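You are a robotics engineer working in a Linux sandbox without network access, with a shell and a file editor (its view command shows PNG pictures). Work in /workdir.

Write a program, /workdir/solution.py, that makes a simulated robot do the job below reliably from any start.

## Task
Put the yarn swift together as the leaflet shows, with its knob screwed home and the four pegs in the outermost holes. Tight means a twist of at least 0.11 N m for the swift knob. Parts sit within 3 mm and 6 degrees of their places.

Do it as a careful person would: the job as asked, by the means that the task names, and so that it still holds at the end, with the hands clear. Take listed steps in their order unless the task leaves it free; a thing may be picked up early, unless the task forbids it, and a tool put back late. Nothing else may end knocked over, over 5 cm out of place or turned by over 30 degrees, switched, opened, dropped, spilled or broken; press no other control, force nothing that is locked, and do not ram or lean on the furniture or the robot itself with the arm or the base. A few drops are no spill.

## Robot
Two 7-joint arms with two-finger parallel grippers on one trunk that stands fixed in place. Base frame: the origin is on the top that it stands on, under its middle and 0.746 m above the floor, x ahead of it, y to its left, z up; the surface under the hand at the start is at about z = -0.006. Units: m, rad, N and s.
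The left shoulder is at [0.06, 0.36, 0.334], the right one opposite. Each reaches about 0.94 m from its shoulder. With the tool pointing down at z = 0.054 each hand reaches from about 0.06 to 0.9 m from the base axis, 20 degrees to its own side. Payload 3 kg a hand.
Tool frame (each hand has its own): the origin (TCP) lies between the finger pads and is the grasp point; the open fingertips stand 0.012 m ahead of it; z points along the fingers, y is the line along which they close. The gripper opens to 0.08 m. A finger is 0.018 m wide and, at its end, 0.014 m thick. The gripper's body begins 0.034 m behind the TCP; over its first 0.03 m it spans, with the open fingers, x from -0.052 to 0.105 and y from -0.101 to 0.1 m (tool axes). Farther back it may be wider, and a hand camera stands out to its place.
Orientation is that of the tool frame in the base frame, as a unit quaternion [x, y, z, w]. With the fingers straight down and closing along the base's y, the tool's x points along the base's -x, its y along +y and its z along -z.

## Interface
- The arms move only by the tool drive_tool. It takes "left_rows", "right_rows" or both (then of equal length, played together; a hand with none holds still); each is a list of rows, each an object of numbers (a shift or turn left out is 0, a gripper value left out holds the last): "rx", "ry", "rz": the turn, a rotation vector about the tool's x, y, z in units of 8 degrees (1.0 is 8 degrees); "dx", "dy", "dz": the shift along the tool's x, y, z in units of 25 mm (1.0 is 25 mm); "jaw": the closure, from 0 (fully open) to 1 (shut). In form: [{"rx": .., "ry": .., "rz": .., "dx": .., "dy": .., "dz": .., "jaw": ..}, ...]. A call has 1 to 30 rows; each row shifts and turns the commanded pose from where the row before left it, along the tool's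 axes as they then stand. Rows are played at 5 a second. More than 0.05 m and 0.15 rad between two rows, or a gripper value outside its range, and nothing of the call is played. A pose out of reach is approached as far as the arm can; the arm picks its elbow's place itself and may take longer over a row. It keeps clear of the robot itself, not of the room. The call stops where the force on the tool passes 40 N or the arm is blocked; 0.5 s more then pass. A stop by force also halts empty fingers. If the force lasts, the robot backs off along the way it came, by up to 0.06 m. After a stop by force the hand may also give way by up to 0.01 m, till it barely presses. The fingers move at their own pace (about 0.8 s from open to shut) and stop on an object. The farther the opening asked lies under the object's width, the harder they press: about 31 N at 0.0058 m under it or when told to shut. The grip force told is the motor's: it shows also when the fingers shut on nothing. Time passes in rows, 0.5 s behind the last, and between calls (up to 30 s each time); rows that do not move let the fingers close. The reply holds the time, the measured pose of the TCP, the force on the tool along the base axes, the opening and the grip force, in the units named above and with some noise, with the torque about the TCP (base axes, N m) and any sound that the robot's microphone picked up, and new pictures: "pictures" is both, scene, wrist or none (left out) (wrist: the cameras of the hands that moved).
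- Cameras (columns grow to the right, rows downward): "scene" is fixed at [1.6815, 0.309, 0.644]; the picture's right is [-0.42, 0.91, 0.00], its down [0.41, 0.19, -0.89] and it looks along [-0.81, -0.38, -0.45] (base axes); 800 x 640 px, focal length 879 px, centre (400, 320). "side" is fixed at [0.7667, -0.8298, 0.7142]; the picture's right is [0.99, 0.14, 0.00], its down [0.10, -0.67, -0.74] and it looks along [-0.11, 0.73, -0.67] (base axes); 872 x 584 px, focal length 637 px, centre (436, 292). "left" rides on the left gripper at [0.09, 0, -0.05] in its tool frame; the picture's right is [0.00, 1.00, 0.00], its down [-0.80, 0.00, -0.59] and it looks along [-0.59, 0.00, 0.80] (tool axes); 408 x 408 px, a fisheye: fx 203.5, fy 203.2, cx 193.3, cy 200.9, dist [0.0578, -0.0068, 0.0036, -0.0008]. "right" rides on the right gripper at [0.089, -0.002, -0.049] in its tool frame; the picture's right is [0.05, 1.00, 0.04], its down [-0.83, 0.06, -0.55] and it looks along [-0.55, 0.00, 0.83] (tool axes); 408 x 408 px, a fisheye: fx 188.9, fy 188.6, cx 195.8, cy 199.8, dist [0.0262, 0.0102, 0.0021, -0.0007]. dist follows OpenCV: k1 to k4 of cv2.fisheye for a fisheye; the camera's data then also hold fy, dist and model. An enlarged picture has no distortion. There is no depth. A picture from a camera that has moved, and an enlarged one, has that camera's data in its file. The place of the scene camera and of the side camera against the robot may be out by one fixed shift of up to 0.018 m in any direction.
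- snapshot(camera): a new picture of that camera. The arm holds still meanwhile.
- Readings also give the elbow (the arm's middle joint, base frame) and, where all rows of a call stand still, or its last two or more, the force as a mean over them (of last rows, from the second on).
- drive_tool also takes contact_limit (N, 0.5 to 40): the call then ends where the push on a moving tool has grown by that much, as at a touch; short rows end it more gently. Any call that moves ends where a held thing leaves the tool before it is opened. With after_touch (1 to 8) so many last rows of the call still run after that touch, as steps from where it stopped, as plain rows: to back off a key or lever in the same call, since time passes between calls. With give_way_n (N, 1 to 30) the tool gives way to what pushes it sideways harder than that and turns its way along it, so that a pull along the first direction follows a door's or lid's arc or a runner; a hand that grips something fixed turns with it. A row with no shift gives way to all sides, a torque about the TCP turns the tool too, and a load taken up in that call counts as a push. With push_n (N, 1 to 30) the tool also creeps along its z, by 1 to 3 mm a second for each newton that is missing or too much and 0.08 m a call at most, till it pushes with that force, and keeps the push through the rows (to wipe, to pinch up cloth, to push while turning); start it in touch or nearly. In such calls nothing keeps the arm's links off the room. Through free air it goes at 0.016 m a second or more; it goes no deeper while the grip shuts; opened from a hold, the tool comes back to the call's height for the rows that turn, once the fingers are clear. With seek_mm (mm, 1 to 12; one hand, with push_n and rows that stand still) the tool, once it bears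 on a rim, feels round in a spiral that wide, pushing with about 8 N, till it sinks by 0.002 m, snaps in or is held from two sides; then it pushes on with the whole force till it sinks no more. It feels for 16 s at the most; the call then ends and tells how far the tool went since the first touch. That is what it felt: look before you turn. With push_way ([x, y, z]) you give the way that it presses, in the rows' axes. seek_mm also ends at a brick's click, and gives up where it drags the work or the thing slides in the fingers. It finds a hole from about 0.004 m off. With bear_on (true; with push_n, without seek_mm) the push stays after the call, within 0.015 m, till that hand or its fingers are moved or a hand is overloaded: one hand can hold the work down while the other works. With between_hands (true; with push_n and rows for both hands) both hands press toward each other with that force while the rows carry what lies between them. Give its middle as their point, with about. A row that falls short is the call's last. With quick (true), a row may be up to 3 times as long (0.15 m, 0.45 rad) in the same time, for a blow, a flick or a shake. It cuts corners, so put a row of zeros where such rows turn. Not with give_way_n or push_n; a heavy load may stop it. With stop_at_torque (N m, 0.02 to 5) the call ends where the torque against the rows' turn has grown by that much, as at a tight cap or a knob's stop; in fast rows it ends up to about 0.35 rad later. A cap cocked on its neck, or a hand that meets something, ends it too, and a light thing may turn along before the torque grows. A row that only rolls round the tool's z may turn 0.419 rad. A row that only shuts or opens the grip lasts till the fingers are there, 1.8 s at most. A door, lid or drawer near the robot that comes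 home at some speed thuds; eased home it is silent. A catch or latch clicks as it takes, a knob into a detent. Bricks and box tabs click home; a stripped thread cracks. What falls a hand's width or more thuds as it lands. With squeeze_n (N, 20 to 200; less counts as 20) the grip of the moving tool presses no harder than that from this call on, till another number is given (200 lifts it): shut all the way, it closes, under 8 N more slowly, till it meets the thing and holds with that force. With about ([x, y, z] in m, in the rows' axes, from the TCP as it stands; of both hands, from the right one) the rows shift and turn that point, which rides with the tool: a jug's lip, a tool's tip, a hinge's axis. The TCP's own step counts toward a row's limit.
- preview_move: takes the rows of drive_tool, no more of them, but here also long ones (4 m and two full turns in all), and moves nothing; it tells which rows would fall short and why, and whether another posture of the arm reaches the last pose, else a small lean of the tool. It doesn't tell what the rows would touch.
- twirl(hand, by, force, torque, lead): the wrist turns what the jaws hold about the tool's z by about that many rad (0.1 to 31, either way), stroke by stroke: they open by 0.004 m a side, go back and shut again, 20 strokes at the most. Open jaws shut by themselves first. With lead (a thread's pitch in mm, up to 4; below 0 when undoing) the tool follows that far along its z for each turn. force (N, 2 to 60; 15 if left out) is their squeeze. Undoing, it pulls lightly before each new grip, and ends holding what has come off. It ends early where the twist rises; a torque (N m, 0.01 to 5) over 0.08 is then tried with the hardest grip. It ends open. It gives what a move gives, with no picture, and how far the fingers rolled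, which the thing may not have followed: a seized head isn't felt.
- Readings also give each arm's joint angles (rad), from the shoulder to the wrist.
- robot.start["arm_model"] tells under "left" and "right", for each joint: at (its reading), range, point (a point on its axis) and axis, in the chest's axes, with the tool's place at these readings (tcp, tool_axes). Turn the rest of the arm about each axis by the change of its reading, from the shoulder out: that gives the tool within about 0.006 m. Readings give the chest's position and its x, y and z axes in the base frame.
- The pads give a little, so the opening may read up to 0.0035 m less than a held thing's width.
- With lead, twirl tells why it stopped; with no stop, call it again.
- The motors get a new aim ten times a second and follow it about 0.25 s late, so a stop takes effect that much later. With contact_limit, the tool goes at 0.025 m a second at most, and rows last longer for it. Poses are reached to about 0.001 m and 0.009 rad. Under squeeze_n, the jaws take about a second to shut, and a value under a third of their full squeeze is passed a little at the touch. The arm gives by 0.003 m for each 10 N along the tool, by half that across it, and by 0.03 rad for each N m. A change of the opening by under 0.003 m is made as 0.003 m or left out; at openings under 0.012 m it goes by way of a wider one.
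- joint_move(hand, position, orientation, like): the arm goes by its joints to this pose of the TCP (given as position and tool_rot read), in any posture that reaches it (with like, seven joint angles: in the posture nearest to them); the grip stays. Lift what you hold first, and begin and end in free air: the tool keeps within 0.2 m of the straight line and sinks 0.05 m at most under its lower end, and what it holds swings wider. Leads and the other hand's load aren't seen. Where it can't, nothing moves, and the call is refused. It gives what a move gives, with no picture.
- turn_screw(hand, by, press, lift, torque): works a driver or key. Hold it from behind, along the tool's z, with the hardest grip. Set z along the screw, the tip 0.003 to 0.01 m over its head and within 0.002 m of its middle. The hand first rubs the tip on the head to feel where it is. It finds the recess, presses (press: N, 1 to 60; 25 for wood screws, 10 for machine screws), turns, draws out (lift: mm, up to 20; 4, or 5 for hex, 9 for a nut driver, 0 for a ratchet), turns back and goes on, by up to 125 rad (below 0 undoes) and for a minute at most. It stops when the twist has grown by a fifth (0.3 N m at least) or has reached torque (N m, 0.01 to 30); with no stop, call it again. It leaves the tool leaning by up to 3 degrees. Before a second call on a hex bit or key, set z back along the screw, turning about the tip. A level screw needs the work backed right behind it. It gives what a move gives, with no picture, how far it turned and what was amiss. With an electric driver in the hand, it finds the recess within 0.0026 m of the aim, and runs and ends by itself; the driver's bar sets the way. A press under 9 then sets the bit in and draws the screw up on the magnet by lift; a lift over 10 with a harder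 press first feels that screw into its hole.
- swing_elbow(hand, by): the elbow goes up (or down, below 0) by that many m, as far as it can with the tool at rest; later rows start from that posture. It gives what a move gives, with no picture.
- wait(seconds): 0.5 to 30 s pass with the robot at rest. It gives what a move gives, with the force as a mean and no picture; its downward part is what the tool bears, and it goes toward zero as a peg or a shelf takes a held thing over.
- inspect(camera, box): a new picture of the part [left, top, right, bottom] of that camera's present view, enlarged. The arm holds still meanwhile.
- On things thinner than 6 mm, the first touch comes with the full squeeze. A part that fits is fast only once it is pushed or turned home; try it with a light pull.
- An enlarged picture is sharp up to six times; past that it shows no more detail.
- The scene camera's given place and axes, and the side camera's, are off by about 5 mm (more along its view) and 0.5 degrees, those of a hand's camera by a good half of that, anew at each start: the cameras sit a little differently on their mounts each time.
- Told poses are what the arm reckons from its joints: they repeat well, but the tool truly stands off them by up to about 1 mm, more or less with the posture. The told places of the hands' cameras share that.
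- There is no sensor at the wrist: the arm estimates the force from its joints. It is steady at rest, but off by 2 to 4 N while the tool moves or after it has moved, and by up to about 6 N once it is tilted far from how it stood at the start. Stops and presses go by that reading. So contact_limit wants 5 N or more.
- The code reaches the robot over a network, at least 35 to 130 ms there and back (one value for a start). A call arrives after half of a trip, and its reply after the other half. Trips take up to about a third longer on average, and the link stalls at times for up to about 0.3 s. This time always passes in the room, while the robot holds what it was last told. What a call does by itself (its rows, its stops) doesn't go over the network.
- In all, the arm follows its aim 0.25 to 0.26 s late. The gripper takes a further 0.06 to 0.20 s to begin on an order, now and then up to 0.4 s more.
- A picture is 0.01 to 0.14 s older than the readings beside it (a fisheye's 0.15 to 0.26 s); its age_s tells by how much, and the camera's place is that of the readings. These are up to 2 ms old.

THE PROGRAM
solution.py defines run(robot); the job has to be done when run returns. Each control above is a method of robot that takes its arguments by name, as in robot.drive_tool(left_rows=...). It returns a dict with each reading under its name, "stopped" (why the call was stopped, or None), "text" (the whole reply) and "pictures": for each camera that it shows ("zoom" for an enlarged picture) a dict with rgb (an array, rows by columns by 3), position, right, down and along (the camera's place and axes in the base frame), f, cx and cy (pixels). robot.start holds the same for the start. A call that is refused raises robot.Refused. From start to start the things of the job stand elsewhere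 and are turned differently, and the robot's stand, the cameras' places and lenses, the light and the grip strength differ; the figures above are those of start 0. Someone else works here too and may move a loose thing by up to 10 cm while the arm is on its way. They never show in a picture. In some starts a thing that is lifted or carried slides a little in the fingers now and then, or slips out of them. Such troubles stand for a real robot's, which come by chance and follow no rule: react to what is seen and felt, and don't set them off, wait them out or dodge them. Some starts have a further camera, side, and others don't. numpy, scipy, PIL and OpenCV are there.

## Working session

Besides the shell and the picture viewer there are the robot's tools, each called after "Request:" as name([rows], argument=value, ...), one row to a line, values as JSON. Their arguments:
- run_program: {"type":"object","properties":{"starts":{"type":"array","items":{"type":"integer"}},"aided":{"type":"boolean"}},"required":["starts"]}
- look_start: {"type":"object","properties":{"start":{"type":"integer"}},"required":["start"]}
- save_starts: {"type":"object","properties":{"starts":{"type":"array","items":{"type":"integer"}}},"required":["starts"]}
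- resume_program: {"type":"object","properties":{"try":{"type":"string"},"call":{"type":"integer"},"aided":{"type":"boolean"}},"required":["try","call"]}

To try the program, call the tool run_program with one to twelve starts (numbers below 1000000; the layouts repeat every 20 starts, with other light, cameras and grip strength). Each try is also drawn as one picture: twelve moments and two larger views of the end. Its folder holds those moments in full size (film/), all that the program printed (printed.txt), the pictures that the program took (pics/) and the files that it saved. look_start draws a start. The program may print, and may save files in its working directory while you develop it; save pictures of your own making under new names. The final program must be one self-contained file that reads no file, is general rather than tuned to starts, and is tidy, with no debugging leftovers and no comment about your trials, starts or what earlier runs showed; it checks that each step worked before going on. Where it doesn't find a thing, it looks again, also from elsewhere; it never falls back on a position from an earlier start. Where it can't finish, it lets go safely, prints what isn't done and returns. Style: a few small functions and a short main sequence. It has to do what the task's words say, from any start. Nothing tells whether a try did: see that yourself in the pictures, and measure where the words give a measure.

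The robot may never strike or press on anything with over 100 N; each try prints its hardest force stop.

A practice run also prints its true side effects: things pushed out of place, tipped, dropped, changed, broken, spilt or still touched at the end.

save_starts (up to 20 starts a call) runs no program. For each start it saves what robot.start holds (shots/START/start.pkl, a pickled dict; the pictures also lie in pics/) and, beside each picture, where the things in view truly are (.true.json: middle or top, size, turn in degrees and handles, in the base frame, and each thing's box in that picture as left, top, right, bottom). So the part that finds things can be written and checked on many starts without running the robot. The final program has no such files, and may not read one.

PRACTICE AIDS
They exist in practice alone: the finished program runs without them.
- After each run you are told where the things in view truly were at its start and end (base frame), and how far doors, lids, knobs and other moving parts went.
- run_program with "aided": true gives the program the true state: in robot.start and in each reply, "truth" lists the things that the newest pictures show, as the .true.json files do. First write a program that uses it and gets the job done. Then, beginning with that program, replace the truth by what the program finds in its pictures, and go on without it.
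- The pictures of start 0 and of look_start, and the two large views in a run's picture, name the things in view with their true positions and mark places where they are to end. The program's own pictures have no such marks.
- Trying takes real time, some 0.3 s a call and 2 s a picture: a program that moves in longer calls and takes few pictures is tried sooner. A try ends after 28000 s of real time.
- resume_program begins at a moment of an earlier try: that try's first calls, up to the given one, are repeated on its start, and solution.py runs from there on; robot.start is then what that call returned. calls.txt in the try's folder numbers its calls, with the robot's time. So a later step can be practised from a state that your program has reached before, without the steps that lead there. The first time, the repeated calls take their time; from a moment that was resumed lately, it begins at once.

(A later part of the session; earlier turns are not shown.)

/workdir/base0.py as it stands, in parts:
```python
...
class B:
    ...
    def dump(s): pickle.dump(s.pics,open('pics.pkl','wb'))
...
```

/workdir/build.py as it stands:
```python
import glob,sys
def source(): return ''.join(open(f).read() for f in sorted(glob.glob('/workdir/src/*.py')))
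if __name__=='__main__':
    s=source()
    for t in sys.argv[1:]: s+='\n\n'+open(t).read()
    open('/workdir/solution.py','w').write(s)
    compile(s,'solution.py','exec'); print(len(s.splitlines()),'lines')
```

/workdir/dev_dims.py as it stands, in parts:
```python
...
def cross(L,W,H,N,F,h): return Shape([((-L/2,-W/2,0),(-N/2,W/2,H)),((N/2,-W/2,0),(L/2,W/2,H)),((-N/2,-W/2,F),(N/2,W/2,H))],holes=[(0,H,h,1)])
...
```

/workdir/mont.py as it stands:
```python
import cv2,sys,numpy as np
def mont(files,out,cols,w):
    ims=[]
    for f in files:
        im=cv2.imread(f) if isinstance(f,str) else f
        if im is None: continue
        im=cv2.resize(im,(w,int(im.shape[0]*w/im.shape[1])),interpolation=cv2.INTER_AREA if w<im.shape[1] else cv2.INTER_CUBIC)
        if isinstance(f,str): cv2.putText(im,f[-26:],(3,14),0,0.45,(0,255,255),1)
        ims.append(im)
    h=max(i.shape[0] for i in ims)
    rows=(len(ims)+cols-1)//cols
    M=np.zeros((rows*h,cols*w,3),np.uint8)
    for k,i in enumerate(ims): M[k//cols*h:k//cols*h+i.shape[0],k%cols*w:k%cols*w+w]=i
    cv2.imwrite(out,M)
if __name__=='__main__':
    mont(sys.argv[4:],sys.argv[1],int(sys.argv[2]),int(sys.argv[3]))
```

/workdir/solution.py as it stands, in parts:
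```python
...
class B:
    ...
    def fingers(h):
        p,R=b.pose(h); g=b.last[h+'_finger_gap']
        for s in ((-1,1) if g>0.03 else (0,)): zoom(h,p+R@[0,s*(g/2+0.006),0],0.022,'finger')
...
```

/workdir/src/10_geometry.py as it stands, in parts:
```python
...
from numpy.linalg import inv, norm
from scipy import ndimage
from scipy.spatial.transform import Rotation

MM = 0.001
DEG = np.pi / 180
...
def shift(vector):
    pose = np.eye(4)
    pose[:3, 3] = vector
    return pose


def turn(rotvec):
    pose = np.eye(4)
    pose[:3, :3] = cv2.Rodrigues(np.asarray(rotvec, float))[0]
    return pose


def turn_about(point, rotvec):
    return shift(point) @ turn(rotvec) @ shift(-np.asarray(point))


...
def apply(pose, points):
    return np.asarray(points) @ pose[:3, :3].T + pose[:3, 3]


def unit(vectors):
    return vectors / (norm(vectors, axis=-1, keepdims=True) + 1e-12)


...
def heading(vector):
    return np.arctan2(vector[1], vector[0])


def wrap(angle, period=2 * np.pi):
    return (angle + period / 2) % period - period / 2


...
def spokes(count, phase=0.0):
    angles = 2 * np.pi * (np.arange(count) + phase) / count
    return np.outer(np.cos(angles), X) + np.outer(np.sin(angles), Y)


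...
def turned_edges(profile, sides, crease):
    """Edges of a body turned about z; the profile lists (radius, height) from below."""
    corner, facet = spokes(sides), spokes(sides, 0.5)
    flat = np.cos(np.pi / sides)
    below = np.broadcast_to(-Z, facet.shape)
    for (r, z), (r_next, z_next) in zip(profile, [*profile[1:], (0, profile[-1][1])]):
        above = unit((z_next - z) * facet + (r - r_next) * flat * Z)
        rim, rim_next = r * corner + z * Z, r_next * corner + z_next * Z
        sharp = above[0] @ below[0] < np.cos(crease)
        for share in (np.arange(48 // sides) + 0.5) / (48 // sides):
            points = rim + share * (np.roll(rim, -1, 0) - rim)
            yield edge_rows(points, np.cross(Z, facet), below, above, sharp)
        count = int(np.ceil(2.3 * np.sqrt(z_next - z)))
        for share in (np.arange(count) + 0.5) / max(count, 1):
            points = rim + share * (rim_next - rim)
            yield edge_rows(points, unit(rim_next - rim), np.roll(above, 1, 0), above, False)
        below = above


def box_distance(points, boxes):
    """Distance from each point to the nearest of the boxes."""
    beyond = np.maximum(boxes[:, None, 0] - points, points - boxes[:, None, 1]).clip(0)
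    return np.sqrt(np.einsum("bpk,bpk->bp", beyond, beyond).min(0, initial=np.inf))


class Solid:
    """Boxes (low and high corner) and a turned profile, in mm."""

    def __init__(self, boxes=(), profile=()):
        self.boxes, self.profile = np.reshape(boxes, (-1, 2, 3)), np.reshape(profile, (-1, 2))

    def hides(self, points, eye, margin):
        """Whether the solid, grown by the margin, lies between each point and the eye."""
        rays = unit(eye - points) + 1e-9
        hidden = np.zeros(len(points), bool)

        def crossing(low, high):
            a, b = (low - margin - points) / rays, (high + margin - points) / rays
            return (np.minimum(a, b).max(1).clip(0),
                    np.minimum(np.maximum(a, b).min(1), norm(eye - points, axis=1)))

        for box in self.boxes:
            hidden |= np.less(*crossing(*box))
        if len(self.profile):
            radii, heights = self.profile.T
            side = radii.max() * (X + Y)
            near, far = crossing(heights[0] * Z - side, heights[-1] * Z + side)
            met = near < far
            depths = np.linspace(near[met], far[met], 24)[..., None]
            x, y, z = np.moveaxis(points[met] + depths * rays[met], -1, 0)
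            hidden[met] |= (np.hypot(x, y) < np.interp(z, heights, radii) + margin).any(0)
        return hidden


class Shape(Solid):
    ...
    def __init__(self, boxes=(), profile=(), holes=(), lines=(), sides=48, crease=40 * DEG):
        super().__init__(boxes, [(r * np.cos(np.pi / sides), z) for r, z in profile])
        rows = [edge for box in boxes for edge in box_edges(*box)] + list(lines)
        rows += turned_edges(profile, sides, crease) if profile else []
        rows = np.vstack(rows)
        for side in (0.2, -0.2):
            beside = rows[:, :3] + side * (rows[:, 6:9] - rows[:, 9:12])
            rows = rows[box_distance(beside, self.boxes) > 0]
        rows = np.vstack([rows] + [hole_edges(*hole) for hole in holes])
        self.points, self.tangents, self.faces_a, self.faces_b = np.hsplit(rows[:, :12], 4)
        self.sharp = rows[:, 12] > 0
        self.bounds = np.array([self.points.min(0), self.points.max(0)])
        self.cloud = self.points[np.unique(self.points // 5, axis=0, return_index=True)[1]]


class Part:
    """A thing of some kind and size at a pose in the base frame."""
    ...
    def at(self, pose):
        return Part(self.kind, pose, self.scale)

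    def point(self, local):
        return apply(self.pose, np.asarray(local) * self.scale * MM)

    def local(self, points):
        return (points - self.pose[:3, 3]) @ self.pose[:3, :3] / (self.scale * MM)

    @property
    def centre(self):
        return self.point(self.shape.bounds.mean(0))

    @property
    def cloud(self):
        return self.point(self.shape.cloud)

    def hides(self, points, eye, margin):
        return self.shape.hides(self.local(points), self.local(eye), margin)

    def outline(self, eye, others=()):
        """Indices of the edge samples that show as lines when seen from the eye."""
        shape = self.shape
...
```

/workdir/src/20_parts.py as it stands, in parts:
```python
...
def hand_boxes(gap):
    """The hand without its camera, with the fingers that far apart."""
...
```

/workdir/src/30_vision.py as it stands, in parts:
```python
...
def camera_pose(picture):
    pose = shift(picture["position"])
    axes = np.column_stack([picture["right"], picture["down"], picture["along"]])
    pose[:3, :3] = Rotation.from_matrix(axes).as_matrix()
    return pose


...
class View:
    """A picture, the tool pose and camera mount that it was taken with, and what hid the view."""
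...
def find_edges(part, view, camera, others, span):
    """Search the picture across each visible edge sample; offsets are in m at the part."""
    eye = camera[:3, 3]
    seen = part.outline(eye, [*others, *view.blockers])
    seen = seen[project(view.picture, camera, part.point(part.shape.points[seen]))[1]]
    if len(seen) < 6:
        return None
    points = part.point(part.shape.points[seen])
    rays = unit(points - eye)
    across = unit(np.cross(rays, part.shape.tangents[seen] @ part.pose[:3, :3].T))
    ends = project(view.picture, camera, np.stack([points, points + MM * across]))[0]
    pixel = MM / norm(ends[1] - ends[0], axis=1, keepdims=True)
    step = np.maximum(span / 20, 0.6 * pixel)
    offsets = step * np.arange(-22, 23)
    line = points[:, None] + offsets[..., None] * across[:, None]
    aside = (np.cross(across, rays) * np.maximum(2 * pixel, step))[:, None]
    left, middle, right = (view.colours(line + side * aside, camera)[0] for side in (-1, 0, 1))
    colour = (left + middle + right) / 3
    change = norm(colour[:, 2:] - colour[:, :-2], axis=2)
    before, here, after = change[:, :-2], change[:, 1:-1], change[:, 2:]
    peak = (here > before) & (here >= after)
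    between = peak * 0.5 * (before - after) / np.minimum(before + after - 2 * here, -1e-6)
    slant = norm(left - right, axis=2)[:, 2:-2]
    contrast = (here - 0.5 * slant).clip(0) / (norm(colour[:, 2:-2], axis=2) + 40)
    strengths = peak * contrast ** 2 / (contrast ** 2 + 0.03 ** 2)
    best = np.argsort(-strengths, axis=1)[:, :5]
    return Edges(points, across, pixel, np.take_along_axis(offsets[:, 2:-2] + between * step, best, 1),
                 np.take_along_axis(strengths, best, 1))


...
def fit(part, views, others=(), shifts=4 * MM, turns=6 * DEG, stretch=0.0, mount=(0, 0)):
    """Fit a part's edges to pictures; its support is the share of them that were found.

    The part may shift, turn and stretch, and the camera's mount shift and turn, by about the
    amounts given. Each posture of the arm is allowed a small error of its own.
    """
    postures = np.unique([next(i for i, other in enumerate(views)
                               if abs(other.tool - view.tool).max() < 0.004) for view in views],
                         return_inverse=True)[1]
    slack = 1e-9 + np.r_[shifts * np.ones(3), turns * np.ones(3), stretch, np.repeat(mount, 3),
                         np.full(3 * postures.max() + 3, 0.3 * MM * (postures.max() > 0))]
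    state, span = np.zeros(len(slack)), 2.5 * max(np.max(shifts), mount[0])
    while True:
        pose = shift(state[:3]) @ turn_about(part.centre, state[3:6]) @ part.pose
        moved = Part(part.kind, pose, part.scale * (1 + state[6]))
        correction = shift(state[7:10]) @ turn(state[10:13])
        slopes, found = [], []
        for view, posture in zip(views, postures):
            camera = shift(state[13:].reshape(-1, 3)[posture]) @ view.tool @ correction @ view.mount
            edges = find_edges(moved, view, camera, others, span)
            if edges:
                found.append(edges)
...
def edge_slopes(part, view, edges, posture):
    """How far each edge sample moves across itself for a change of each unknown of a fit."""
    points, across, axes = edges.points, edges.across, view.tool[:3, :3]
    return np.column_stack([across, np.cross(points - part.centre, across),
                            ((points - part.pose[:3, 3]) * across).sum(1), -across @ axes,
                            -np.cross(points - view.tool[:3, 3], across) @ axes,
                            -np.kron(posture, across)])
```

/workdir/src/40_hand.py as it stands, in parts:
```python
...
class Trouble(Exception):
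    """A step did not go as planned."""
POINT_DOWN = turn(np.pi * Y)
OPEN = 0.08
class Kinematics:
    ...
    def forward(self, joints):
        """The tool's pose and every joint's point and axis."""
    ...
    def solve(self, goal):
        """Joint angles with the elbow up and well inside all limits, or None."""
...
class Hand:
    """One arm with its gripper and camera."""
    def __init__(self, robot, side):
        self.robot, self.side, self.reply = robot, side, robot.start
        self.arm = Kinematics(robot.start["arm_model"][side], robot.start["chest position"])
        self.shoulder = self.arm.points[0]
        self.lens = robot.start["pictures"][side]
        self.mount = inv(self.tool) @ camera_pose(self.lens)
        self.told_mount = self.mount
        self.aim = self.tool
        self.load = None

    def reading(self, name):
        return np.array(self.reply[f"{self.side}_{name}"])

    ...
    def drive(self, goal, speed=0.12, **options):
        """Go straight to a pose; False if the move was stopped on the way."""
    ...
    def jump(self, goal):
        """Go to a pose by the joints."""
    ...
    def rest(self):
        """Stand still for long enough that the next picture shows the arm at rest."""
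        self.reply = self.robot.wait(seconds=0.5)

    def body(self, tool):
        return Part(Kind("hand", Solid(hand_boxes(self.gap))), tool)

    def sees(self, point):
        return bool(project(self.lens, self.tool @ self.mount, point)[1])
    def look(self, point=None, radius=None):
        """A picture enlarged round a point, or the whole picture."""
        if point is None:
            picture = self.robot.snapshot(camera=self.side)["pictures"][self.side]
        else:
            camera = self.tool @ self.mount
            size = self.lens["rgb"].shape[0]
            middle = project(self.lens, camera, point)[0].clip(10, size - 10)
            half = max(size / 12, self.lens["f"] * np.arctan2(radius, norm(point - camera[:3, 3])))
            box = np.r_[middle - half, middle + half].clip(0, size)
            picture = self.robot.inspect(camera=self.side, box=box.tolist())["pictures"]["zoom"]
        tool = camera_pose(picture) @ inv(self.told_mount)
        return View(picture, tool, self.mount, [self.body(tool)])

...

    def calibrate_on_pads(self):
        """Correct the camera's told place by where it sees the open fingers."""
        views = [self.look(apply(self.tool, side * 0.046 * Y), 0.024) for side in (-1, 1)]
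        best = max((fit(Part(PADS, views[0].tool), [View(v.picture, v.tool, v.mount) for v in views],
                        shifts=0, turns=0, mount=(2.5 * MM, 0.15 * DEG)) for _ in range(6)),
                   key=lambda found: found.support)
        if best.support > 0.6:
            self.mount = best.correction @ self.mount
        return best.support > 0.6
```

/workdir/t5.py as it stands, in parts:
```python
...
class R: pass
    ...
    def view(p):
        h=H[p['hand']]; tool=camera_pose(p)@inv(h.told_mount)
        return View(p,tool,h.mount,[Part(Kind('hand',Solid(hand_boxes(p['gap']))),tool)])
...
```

View /workdir/v/a.png

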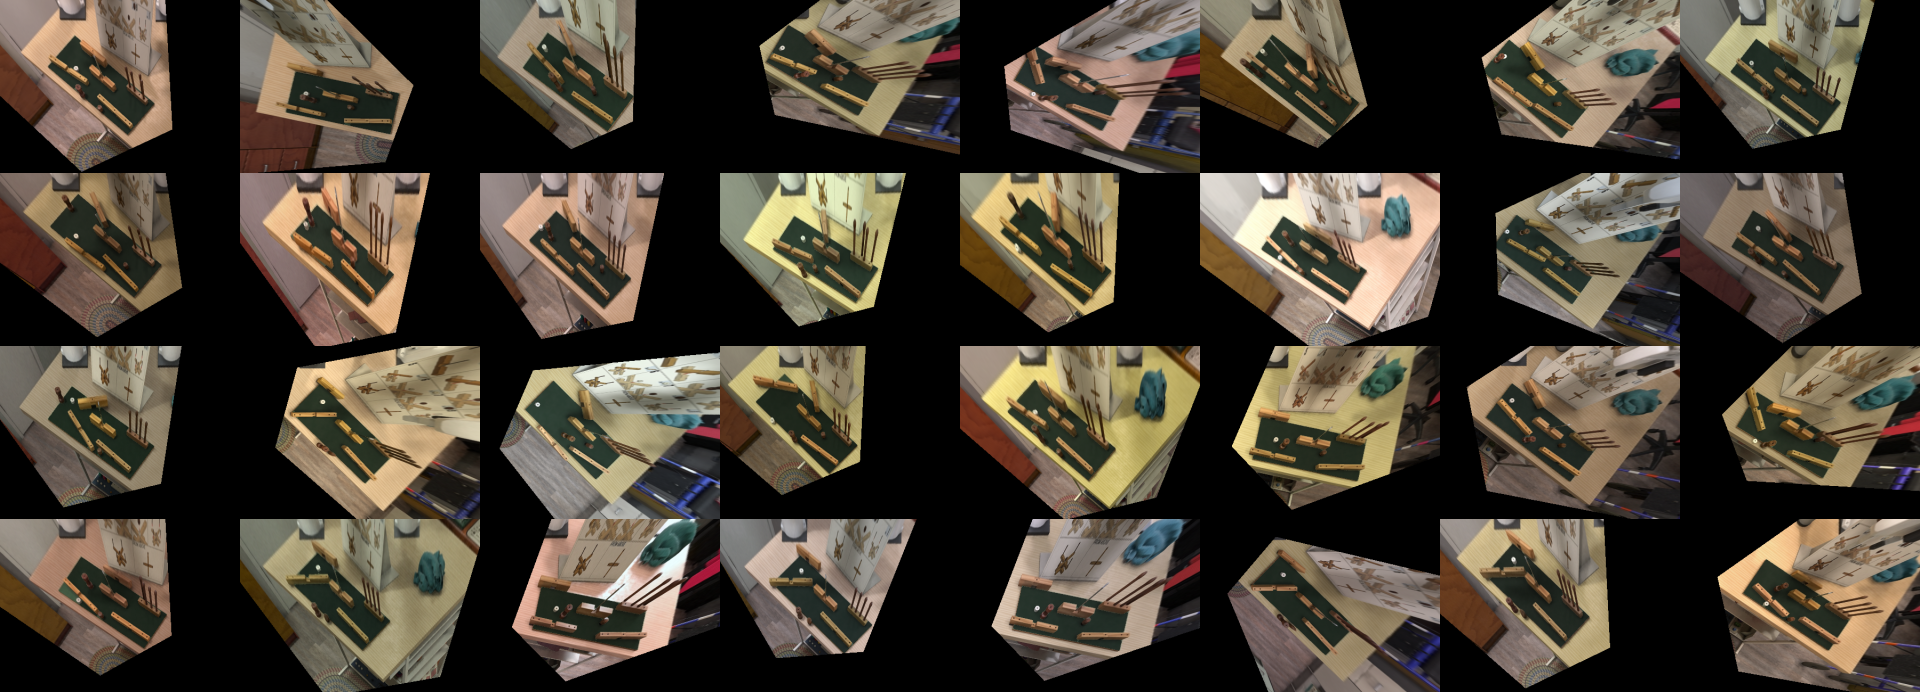

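```bash
cd /workdir && python3 - <<'E'
import re
def sub(f,a,b,n=1):
    s=open(f).read(); assert s.count(a)>=1,(f,a); open(f,'w').write(s.replace(a,b) if n==0 else s.replace(a,b,n))
g='src/10_geometry.py'
sub(g,"corner, facet = spokes(sides), spokes(sides, 0.5)","corner, facet = spokes(sides, -0.5), spokes(sides)")
sub(g,"from scipy import ndimage\n","from scipy import fft, ndimage\nfrom scipy.spatial import KDTree\n")
sub(g,'''class Solid:
''','''def box_lattice(low, high, spacing):
    """Points all through a box, at most that far apart."""
    steps = [np.linspace(a, b, int((b - a) / spacing) + 2) for a, b in zip(low, high)]
    return np.stack(np.meshgrid(*steps), -1).reshape(-1, 3)


class Solid:
''')
sub(g,'''        self.cloud = self.points[np.unique(self.points // 5, axis=0, return_index=True)[1]]
''','''        self.size = norm(self.bounds[1] - self.bounds[0])
        thinned = self.points[np.unique(self.points // 5, axis=0, return_index=True)[1]]
        self.cloud = np.vstack([thinned] + [box_lattice(*box, self.size / 28) for box in boxes])
''')
v='src/30_vision.py'
sub(v,"slack = 1e-9 + np.r_[shifts * np.ones(3), turns * np.ones(3), stretch, np.repeat(mount, 3),\n                         np.full(",
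 "slack = 1e-9 + np.r_[shifts * np.ones(3), turns * np.array([1, 1, part.kind.period > 0]), stretch,\n                         np.repeat(mount, 3), np.full(")
sub(v,"turn_about(part.centre, state[3:6]) @ part.pose","turn_about(part.centre, part.axes @ state[3:6]) @ part.pose")
sub(v,"np.cross(points - part.centre, across),","np.cross(points - part.centre, across) @ part.axes,")
sub(v,"@ part.pose[:3, :3].T))","@ part.axes.T))")
sub(g,'''    @property
    def centre(self):''','''    @property
    def axes(self):
        return self.pose[:3, :3]

    @property
    def centre(self):''')
sub(g,"(points - self.pose[:3, 3]) @ self.pose[:3, :3] /","(points - self.pose[:3, 3]) @ self.axes /")
h='src/40_hand.py'
s=open(h).read()
i=s.index('    def calibrate_on_pads')
s=s[:i]+'''    def calibrate_on_pads(self):
        """Correct the camera's told place by where it sees the open fingers."""
        views = [self.look(apply(self.tool, side * 0.046 * Y), 0.026) for side in (-1, 1)]
        fits = []
        for offset in itertools.product((-4 * MM, 0, 4 * MM), repeat=3):
            mount = shift(offset) @ self.told_mount
            found = fit(Part(PADS, views[0].tool), [View(v.picture, v.tool, mount) for v in views],
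                        shifts=0, turns=0, mount=(2.5 * MM, 0.1 * DEG))
            fits.append((found.support, found.correction @ mount))
        support, self.mount = max(fits, key=lambda pair: pair[0])
        return support > 0.65
'''
s=s.replace('''    def body(self, tool):
        return Part(Kind("hand", Solid(hand_boxes(self.gap))), tool)

''','')
s=s.replace("[self.body(tool)])","[Part(Kind(\"hand\", Solid(hand_boxes(self.gap))), tool)])")
open(h,'w').write(s)
E
cat > src/50_bench.py <<'E'


# ---------------------------------------------------------------- the bench and the ways over it

CORNERS = np.array(list(itertools.product((0, 1), repeat=3)))


class Obstacles:
    """Things that the hands and their loads have to keep clear of."""

    def __init__(self, board, things):
        self.board = board
        self.cloud = np.vstack([board.pose[:3, 3] - Z] + [thing.cloud for thing in things])
        self.tree = KDTree(self.cloud)

    def floor(self, points):
        """The height of the board or of the table under each point."""
        beside = (abs(self.board.local(points)[..., :2]) > BOARD.shape.bounds[1, :2] + 3).any(-1)
        return self.board.pose[2, 3] + beside * BOARD.shape.bounds[0, 2] * self.board.scale * MM

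    def room(self, pose, boxes):
        """How far boxes (mm) at a pose are from all things; zero if they reach the floor."""
        corners = apply(pose, MM * (boxes[:, :1] + CORNERS * (boxes[:, 1:] - boxes[:, :1])))
        if (corners[..., 2] < self.floor(corners) + 0.8 * MM).any():
            return 0.0
        points = apply(inv(pose), self.cloud) / MM
        near = ((points > boxes.min((0, 1)) - 60) & (points < boxes.max((0, 1)) + 60)).all(1)
        return box_distance(points[near], boxes).min(initial=60) * MM

    def hand_room(self, tool, gap):
        return self.room(tool, np.concatenate([hand_boxes(gap), CAMERA_BOXES]))

    def part_room(self, part):
        return self.room(part.pose, part.shape.bounds[None] * part.scale)

    def arm_room(self, arm, joints):
        points = arm.forward(joints)[1]
        links = np.linspace(points[1:-1], points[2:], 8).reshape(-1, 3)
        return self.tree.query(links)[0].min() - 0.075


class Bench:
    """Both hands, and what is known of the things in front of them."""

    def __init__(self, robot):
        self.robot = robot
        self.hands = [Hand(robot, side) for side in ("right", "left")]
        self.board = Part(BOARD, np.eye(4))
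        self.things, self.swift = [], []

    def others(self, *parts):
        return [thing for thing in self.things if thing not in parts]

    def obstacles(self, *ignored):
        return Obstacles(self.board, self.others(*ignored))

    def nearest_hand(self, point):
        return min(self.hands, key=lambda hand: norm(point - hand.shoulder))

    def travel(self, hand, goal):
        """Bring a hand and its load to a pose, after the other hand has made way."""
        for other in self.hands:
            if other is not hand:
                self.park(other)
        self.fly(hand, goal)

    def park(self, hand):
        aside = hand.shoulder * [1, 1.5, 0] + [0.31, 0, 0.38]
        if norm(hand.aim[:3, 3] - aside) > 0.02:
            self.fly(hand, shift(aside) @ POINT_DOWN)

    def fly(self, hand, goal):
        """Go to a pose by the lowest of several ways that is clear."""
        obstacles = self.obstacles(hand.load)
        for height in (0, 0.17, 0.22, 0.27, 0.33, 0.39, 0.45):
            stops = [raised(hand, pose, height) for pose in (hand.aim, goal) if pose[2, 3] < height - 0.02]
            if way_is_clear(hand, stops + [goal], obstacles):
                for stop in stops + [goal]:
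                    hand.jump(stop)
                return
        raise Trouble(f"there is no clear way for the {hand.side} hand")


def raised(hand, pose, height):
    """The pose lifted to a height and drawn in until it is within reach."""
    pose = shift((height - pose[2, 3]) * Z) @ pose
    inward = unit((hand.shoulder - pose[:3, 3]) * [1, 1, 0])
    drawn_in = (shift(inward * 0.02 * step) @ pose for step in range(10))
    return next((stop for stop in drawn_in if hand.arm.solve(stop) is not None), pose)


def way_is_clear(hand, stops, obstacles):
    """Whether arm, hand and load keep their distance while the joints go through the stops."""
    def room(joints):
        tool = hand.arm.forward(joints)[0]
        load = [obstacles.part_room(hand.load.at(tool @ inv(hand.grip)))] if hand.load else []
        return min(obstacles.hand_room(tool, hand.gap), obstacles.arm_room(hand.arm, joints), *load)

    postures = [hand.reading("joint angles")] + [hand.arm.solve(stop) for stop in stops]
    if any(joints is None for joints in postures):
        return False
    for start, end in zip(postures, postures[1:]):
        rooms = np.array([room(joints) for joints in
                          np.linspace(start, end, int(abs(end - start).max() / 0.05) + 4)])
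        growth = 3 * MM * np.arange(len(rooms))
        needed = np.minimum(0.7 * rooms[0] + growth, 0.7 * rooms[-1] + growth[::-1])
        if (rooms < np.minimum(needed, 35 * MM)).any():
            return False
    return True


def go_to_view(bench, hand, point, height, spin=0.0):
    """Bring a camera over a point, as steeply as the arm's reach allows."""
    facing = shift(point + height * Z) @ turn((heading(point - hand.shoulder) + spin) * Z)
    inward = unit((hand.shoulder - point) * [1, 1, 0])
    obstacles = bench.obstacles()
    for back in np.arange(0, 1.1, 0.1) * (height + 0.05):
        tool = shift(back * inward) @ facing @ shift(0.15 * height * X) @ POINT_DOWN
        if hand.arm.solve(tool) is not None and obstacles.hand_room(tool, OPEN) > 0.025:
            bench.travel(hand, tool)
            return hand.rest()
    raise Trouble(f"the {hand.side} camera cannot get there")
E
cat > src/60_search.py <<'E'


# ---------------------------------------------------------------- searching

def level_grid(frame, half, cell):
    """Points in the xy plane of a frame, to the given distances from its origin."""
    grid = np.mgrid[-half[0]:half[0]:cell, -half[1]:half[1]:cell, 0:1]
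    return apply(frame, np.moveaxis(grid, 0, -1)[:, :, 0])


def find_board(view, frame):
    """The green board, as far as its colour tells, in the plane of a frame."""
    grid = level_grid(frame, (0.7, 0.7), 4 * MM)
    colours, inside = view.colours(grid)
    greenness = np.log(colours + 10) @ [-0.75, 1, -0.25]
    green = inside & (greenness > np.percentile(greenness[inside], [25, 96]).mean())
    green = ndimage.binary_opening(green, iterations=2)
    patches = ndimage.label(ndimage.binary_dilation(green, iterations=6))[0]
    points = grid[green & (patches == np.bincount(patches[green], minlength=1).argmax())]
    middle, (length, width), angle = cv2.minAreaRect(points[:, :2].astype(np.float32))
    yaw = wrap((angle + 90 * (length < width)) * DEG, np.pi)
    return Part(BOARD, shift([*middle, frame[2, 3]]) @ turn(yaw * Z))
E
cat > tail_survey.py <<'E'
import pickle,time
def run(robot):
    bench=Bench(robot); out={'views':[],'whole':[],'pads':[]}
    for h in bench.hands:
        h.grip=None
        h.drive(shift((0.40-h.aim[2,3])*Z)@h.aim); h.rest()
        t=time.time(); ok=h.calibrate_on_pads(); c=h.mount@inv(h.told_mount)
        print('pads',h.side,ok,(c[:3,3]/MM).round(1),round(time.time()-t,1))
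    p=robot.start['pictures']['scene']
    bench.board=find_board(View(p,camera_pose(p),np.eye(4)),shift(0.65*X))
    h=bench.nearest_hand(bench.board.centre)
    go_to_view(bench,h,bench.board.centre,0.45)
    v=h.look(); out['whole'].append((v.picture,v.tool,v.mount,h.side))
    bench.board=find_board(v,bench.board.pose); out['board']=bench.board.pose
    print('board',bench.board.pose[:3,3].round(3))
    for u in (-0.36,-0.12,0.12,0.36):
        P=apply(bench.board.pose,[u,0,0]); h=bench.nearest_hand(P)
        t=time.time(); go_to_view(bench,h,P,0.40); print(h.side,h.aim[:3,3].round(2),round(time.time()-t,1),h.reply['time_s'])
        for w in (-0.13,0.13):
            v=h.look(apply(bench.board.pose,[u,w,0]),0.19); out['views'].append((v.picture,v.tool,v.mount,h.side))
        v=h.look(); out['whole'].append((v.picture,v.tool,v.mount,h.side))
    out['start']=robot.start
    pickle.dump(out,open('survey.pkl','wb'))
    print('\n'*3000)
E
sed -i 's/        self.load = None/        self.load = self.grip = None/' src/40_hand.py
python3 build.py tail_survey.py
```

```text
789 lines
```

Request:
run_program(starts=[17], aided=true)

```text
start 17: the program ran to its end; ended at 34 s after 33 calls; force stops 0; side effects: none; picture: runs/009_start17/film.png
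truly, at the start (base frame, m): cross foot middle [0.306, -0.243, 0.015], turned -130.0 degrees; turned spacer middle [0.726, -0.306, 0.018], turned 16.0 degrees; swift arm middle [0.495, -0.368, 0.016], turned 91.0 degrees; swift arm middle [0.839, -0.042, 0.016], turned -137.0 degrees; nylon ring middle [0.405, -0.296, 0.011], turned -124.0 degrees; skein peg middle [0.689, 0.067, 0.055], turned 7.0 degrees; skein peg middle [0.718, 0.097, 0.055], turned 133.0 degrees; skein peg middle [0.747, 0.127, 0.055], turned -132.0 degrees; skein peg middle [0.776, 0.157, 0.055], turned -125.0 degrees; swift knob middle [0.778, -0.233, 0.015], turned 0.0 degrees; yarn swift leaflet middle [0.341, 0.089, 0.132], turned 40.0 degrees; spindle foot middle [0.613, -0.119, 0.054], turned 46.0 degrees; green project board middle [0.637, -0.142, 0.012], turned 46.0 degrees
truly, at the end (base frame, m): cross foot middle [0.306, -0.243, 0.015], turned -130.0 degrees; turned spacer middle [0.726, -0.306, 0.018], turned 16.0 degrees; swift arm middle [0.495, -0.368, 0.016], turned 91.0 degrees; swift arm middle [0.839, -0.042, 0.016], turned -137.0 degrees; nylon ring middle [0.405, -0.296, 0.011], turned -124.0 degrees; skein peg middle [0.689, 0.067, 0.055], turned 7.0 degrees; skein peg middle [0.718, 0.097, 0.055], turned 133.0 degrees; skein peg middle [0.747, 0.127, 0.055], turned -132.0 degrees; skein peg middle [0.776, 0.157, 0.055], turned -125.0 degrees; swift knob middle [0.778, -0.233, 0.015], turned 0.0 degrees
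```

```bash
cd /workdir && grep . runs/009_start17/printed.txt; ls runs/009_start17/pics | grep png | tr '\n' ' '; python3 mont.py v/a.png 6 330 runs/009_start17/pics/*.png
```

```text
pads right True [-2.9  0.2  1.8] 1.6
pads left True [ 2.1 -1.2 -3.2] 1.5
board [ 0.665 -0.114  0.   ]
right [ 0.47 -0.37  0.4 ] 3.2 18.0
right [ 0.64 -0.18  0.4 ] 2.0 21.1
right [ 0.72 -0.04  0.4 ] 2.5 24.6
left [0.76 0.18 0.4 ] 6.5 33.3
000_left.png 000_right.png 000_scene.png 000_side.png 003_zoom.png 004_zoom.png 008_zoom.png 009_zoom.png 014_right.png 018_zoom.png 019_zoom.png 020_right.png 023_zoom.png 024_zoom.png 025_right.png 029_zoom.png 030_zoom.png 031_right.png 036_zoom.png 037_zoom.png 038_left.png 
```

View /workdir/v/a.png

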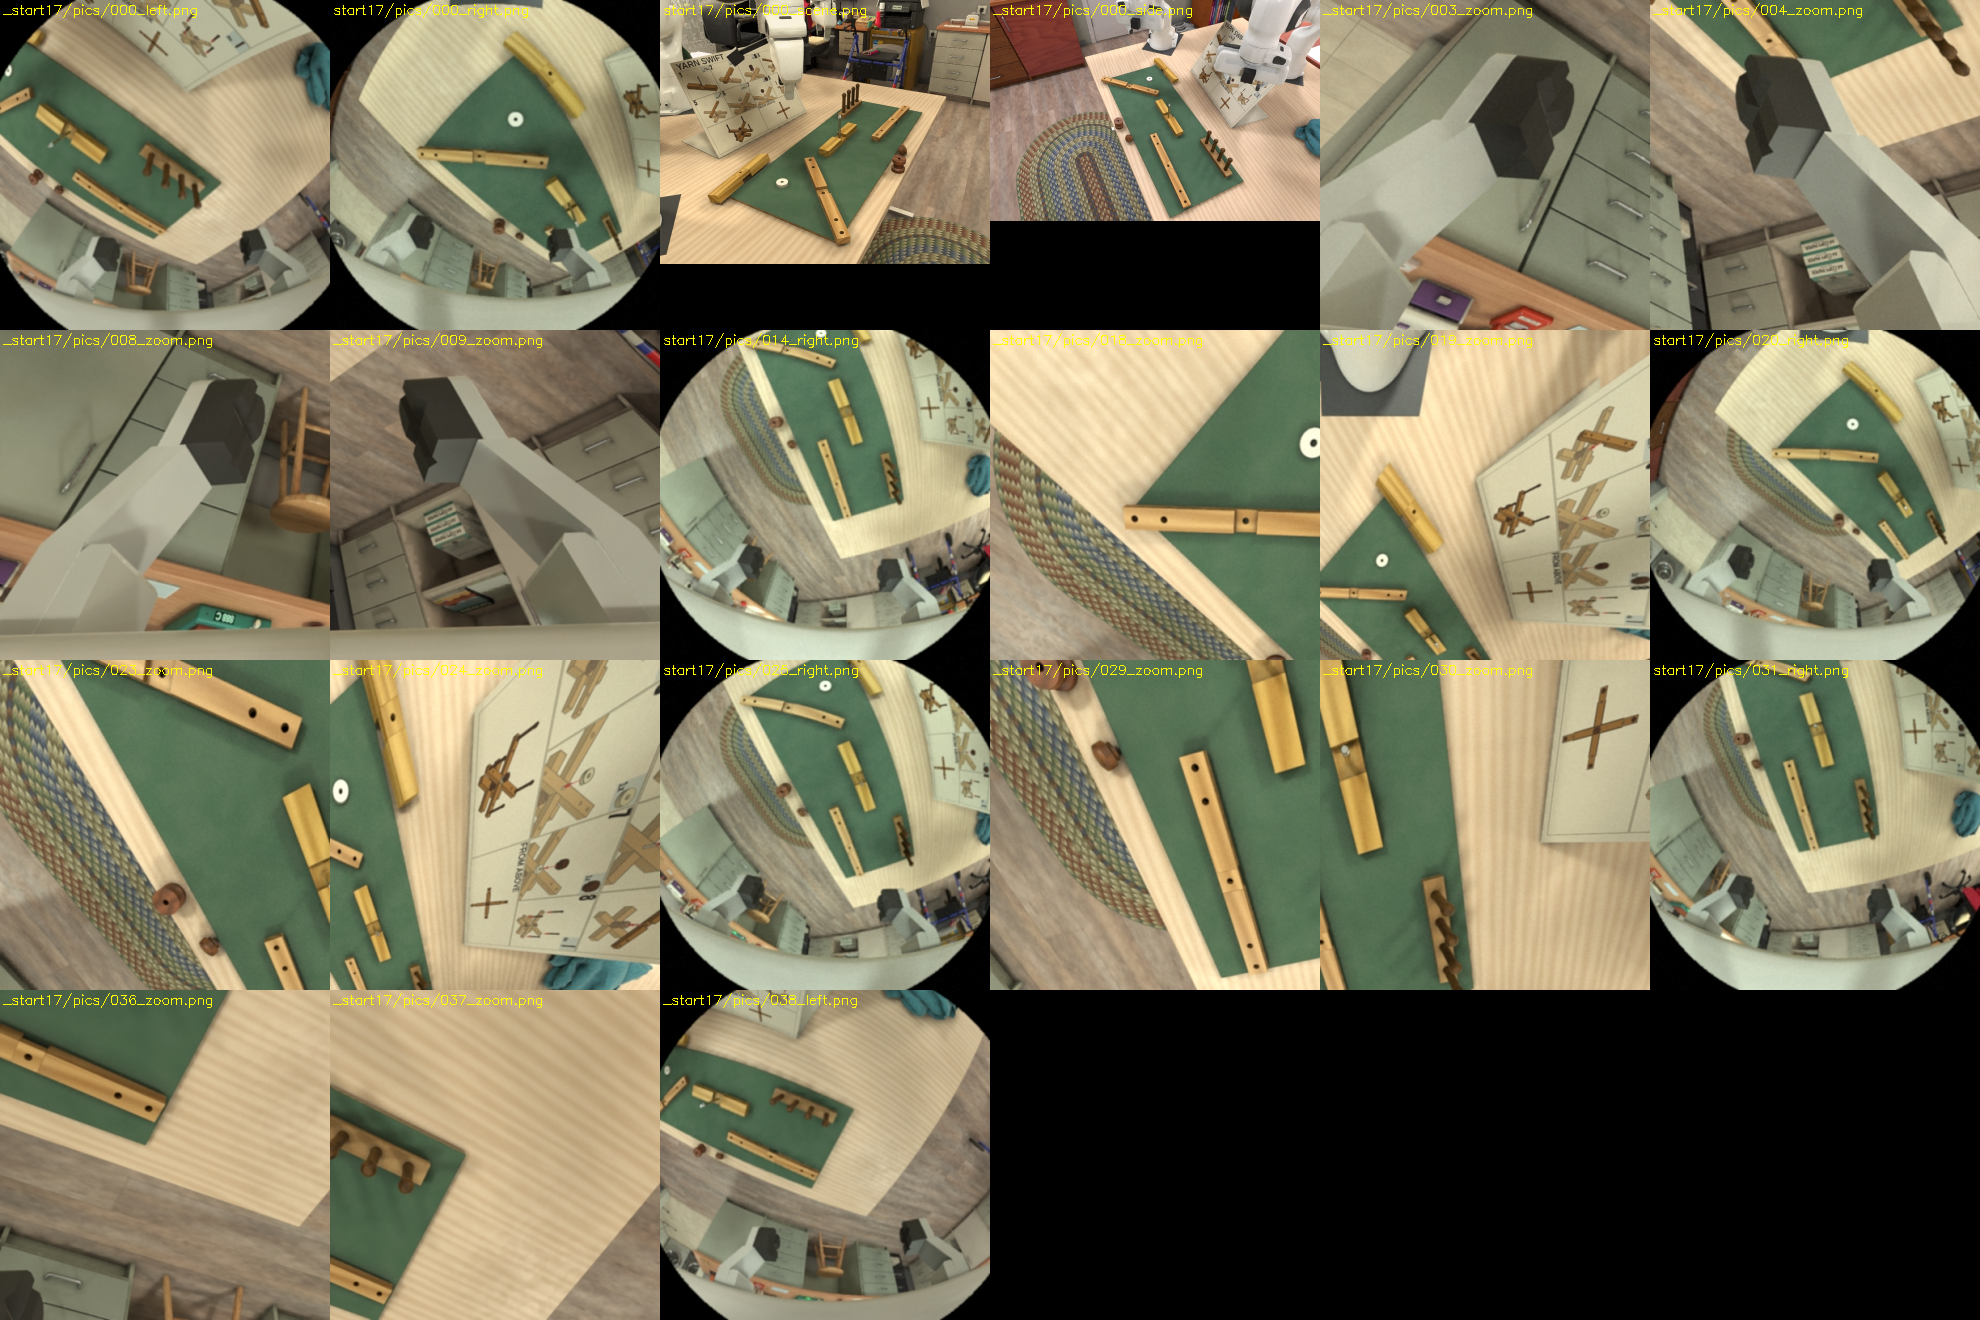

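```bash
cd /workdir && cat > ed.py <<'E'
def sub(f,a,b,n=1):
    s=open(f).read(); assert s.count(a)>=1,(f,a); assert n==0 or s.count(a)==1,('many',f,a); open(f,'w').write(s.replace(a,b))
def between(f,a,b,new):
    s=open(f).read(); i=s.index(a); j=s.index(b,i+1) if b else len(s); open(f,'w').write(s[:i]+new+s[j:])
E
python3 - <<'E'
from ed import *
between('src/50_bench.py','def go_to_view',None,'''def go_to_view(bench, hand, point, height, spin=0.0):
    """Bring a hand that high over a point, with its camera looking down at it on a slant."""
    facing = shift(point + height * Z) @ turn((heading(point - hand.shoulder) + spin) * Z)
    wanted = facing @ shift((0.07 - 0.4 * height) * X) @ POINT_DOWN
    outward = unit((point - hand.shoulder) * [1, 1, 0])
    obstacles = bench.obstacles()
    for offset in sorted(np.arange(-0.3, 0.2, 0.02), key=abs):
        tool = shift(offset * outward) @ wanted
        if hand.arm.solve(tool) is not None and obstacles.hand_room(tool, OPEN) > 0.025:
            bench.travel(hand, tool)
            return hand.rest()
    raise Trouble(f"the {hand.side} camera cannot get there")
''')
between('tail_survey.py',"    for u in (-0.36","    out['start']",'''    for h in bench.hands:
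      for u in (-0.33,-0.11,0.1,0.3):
        P=apply(bench.board.pose,[u,0,0])
        if h is not bench.nearest_hand(P) and norm((P-h.shoulder)[:2])>0.8: continue
        t=time.time(); go_to_view(bench,h,P,0.38); print(h.side,h.aim[:3,3].round(2),round(time.time()-t,1),h.reply['time_s'])
        for w in (-0.12,0.12):
            v=h.look(apply(bench.board.pose,[u,w,0]),0.18); out['views'].append((v.picture,v.tool,v.mount,h.side))
        v=h.look(); out['whole'].append((v.picture,v.tool,v.mount,h.side))
''')
E
python3 build.py tail_survey.py
```

```text
792 lines
```

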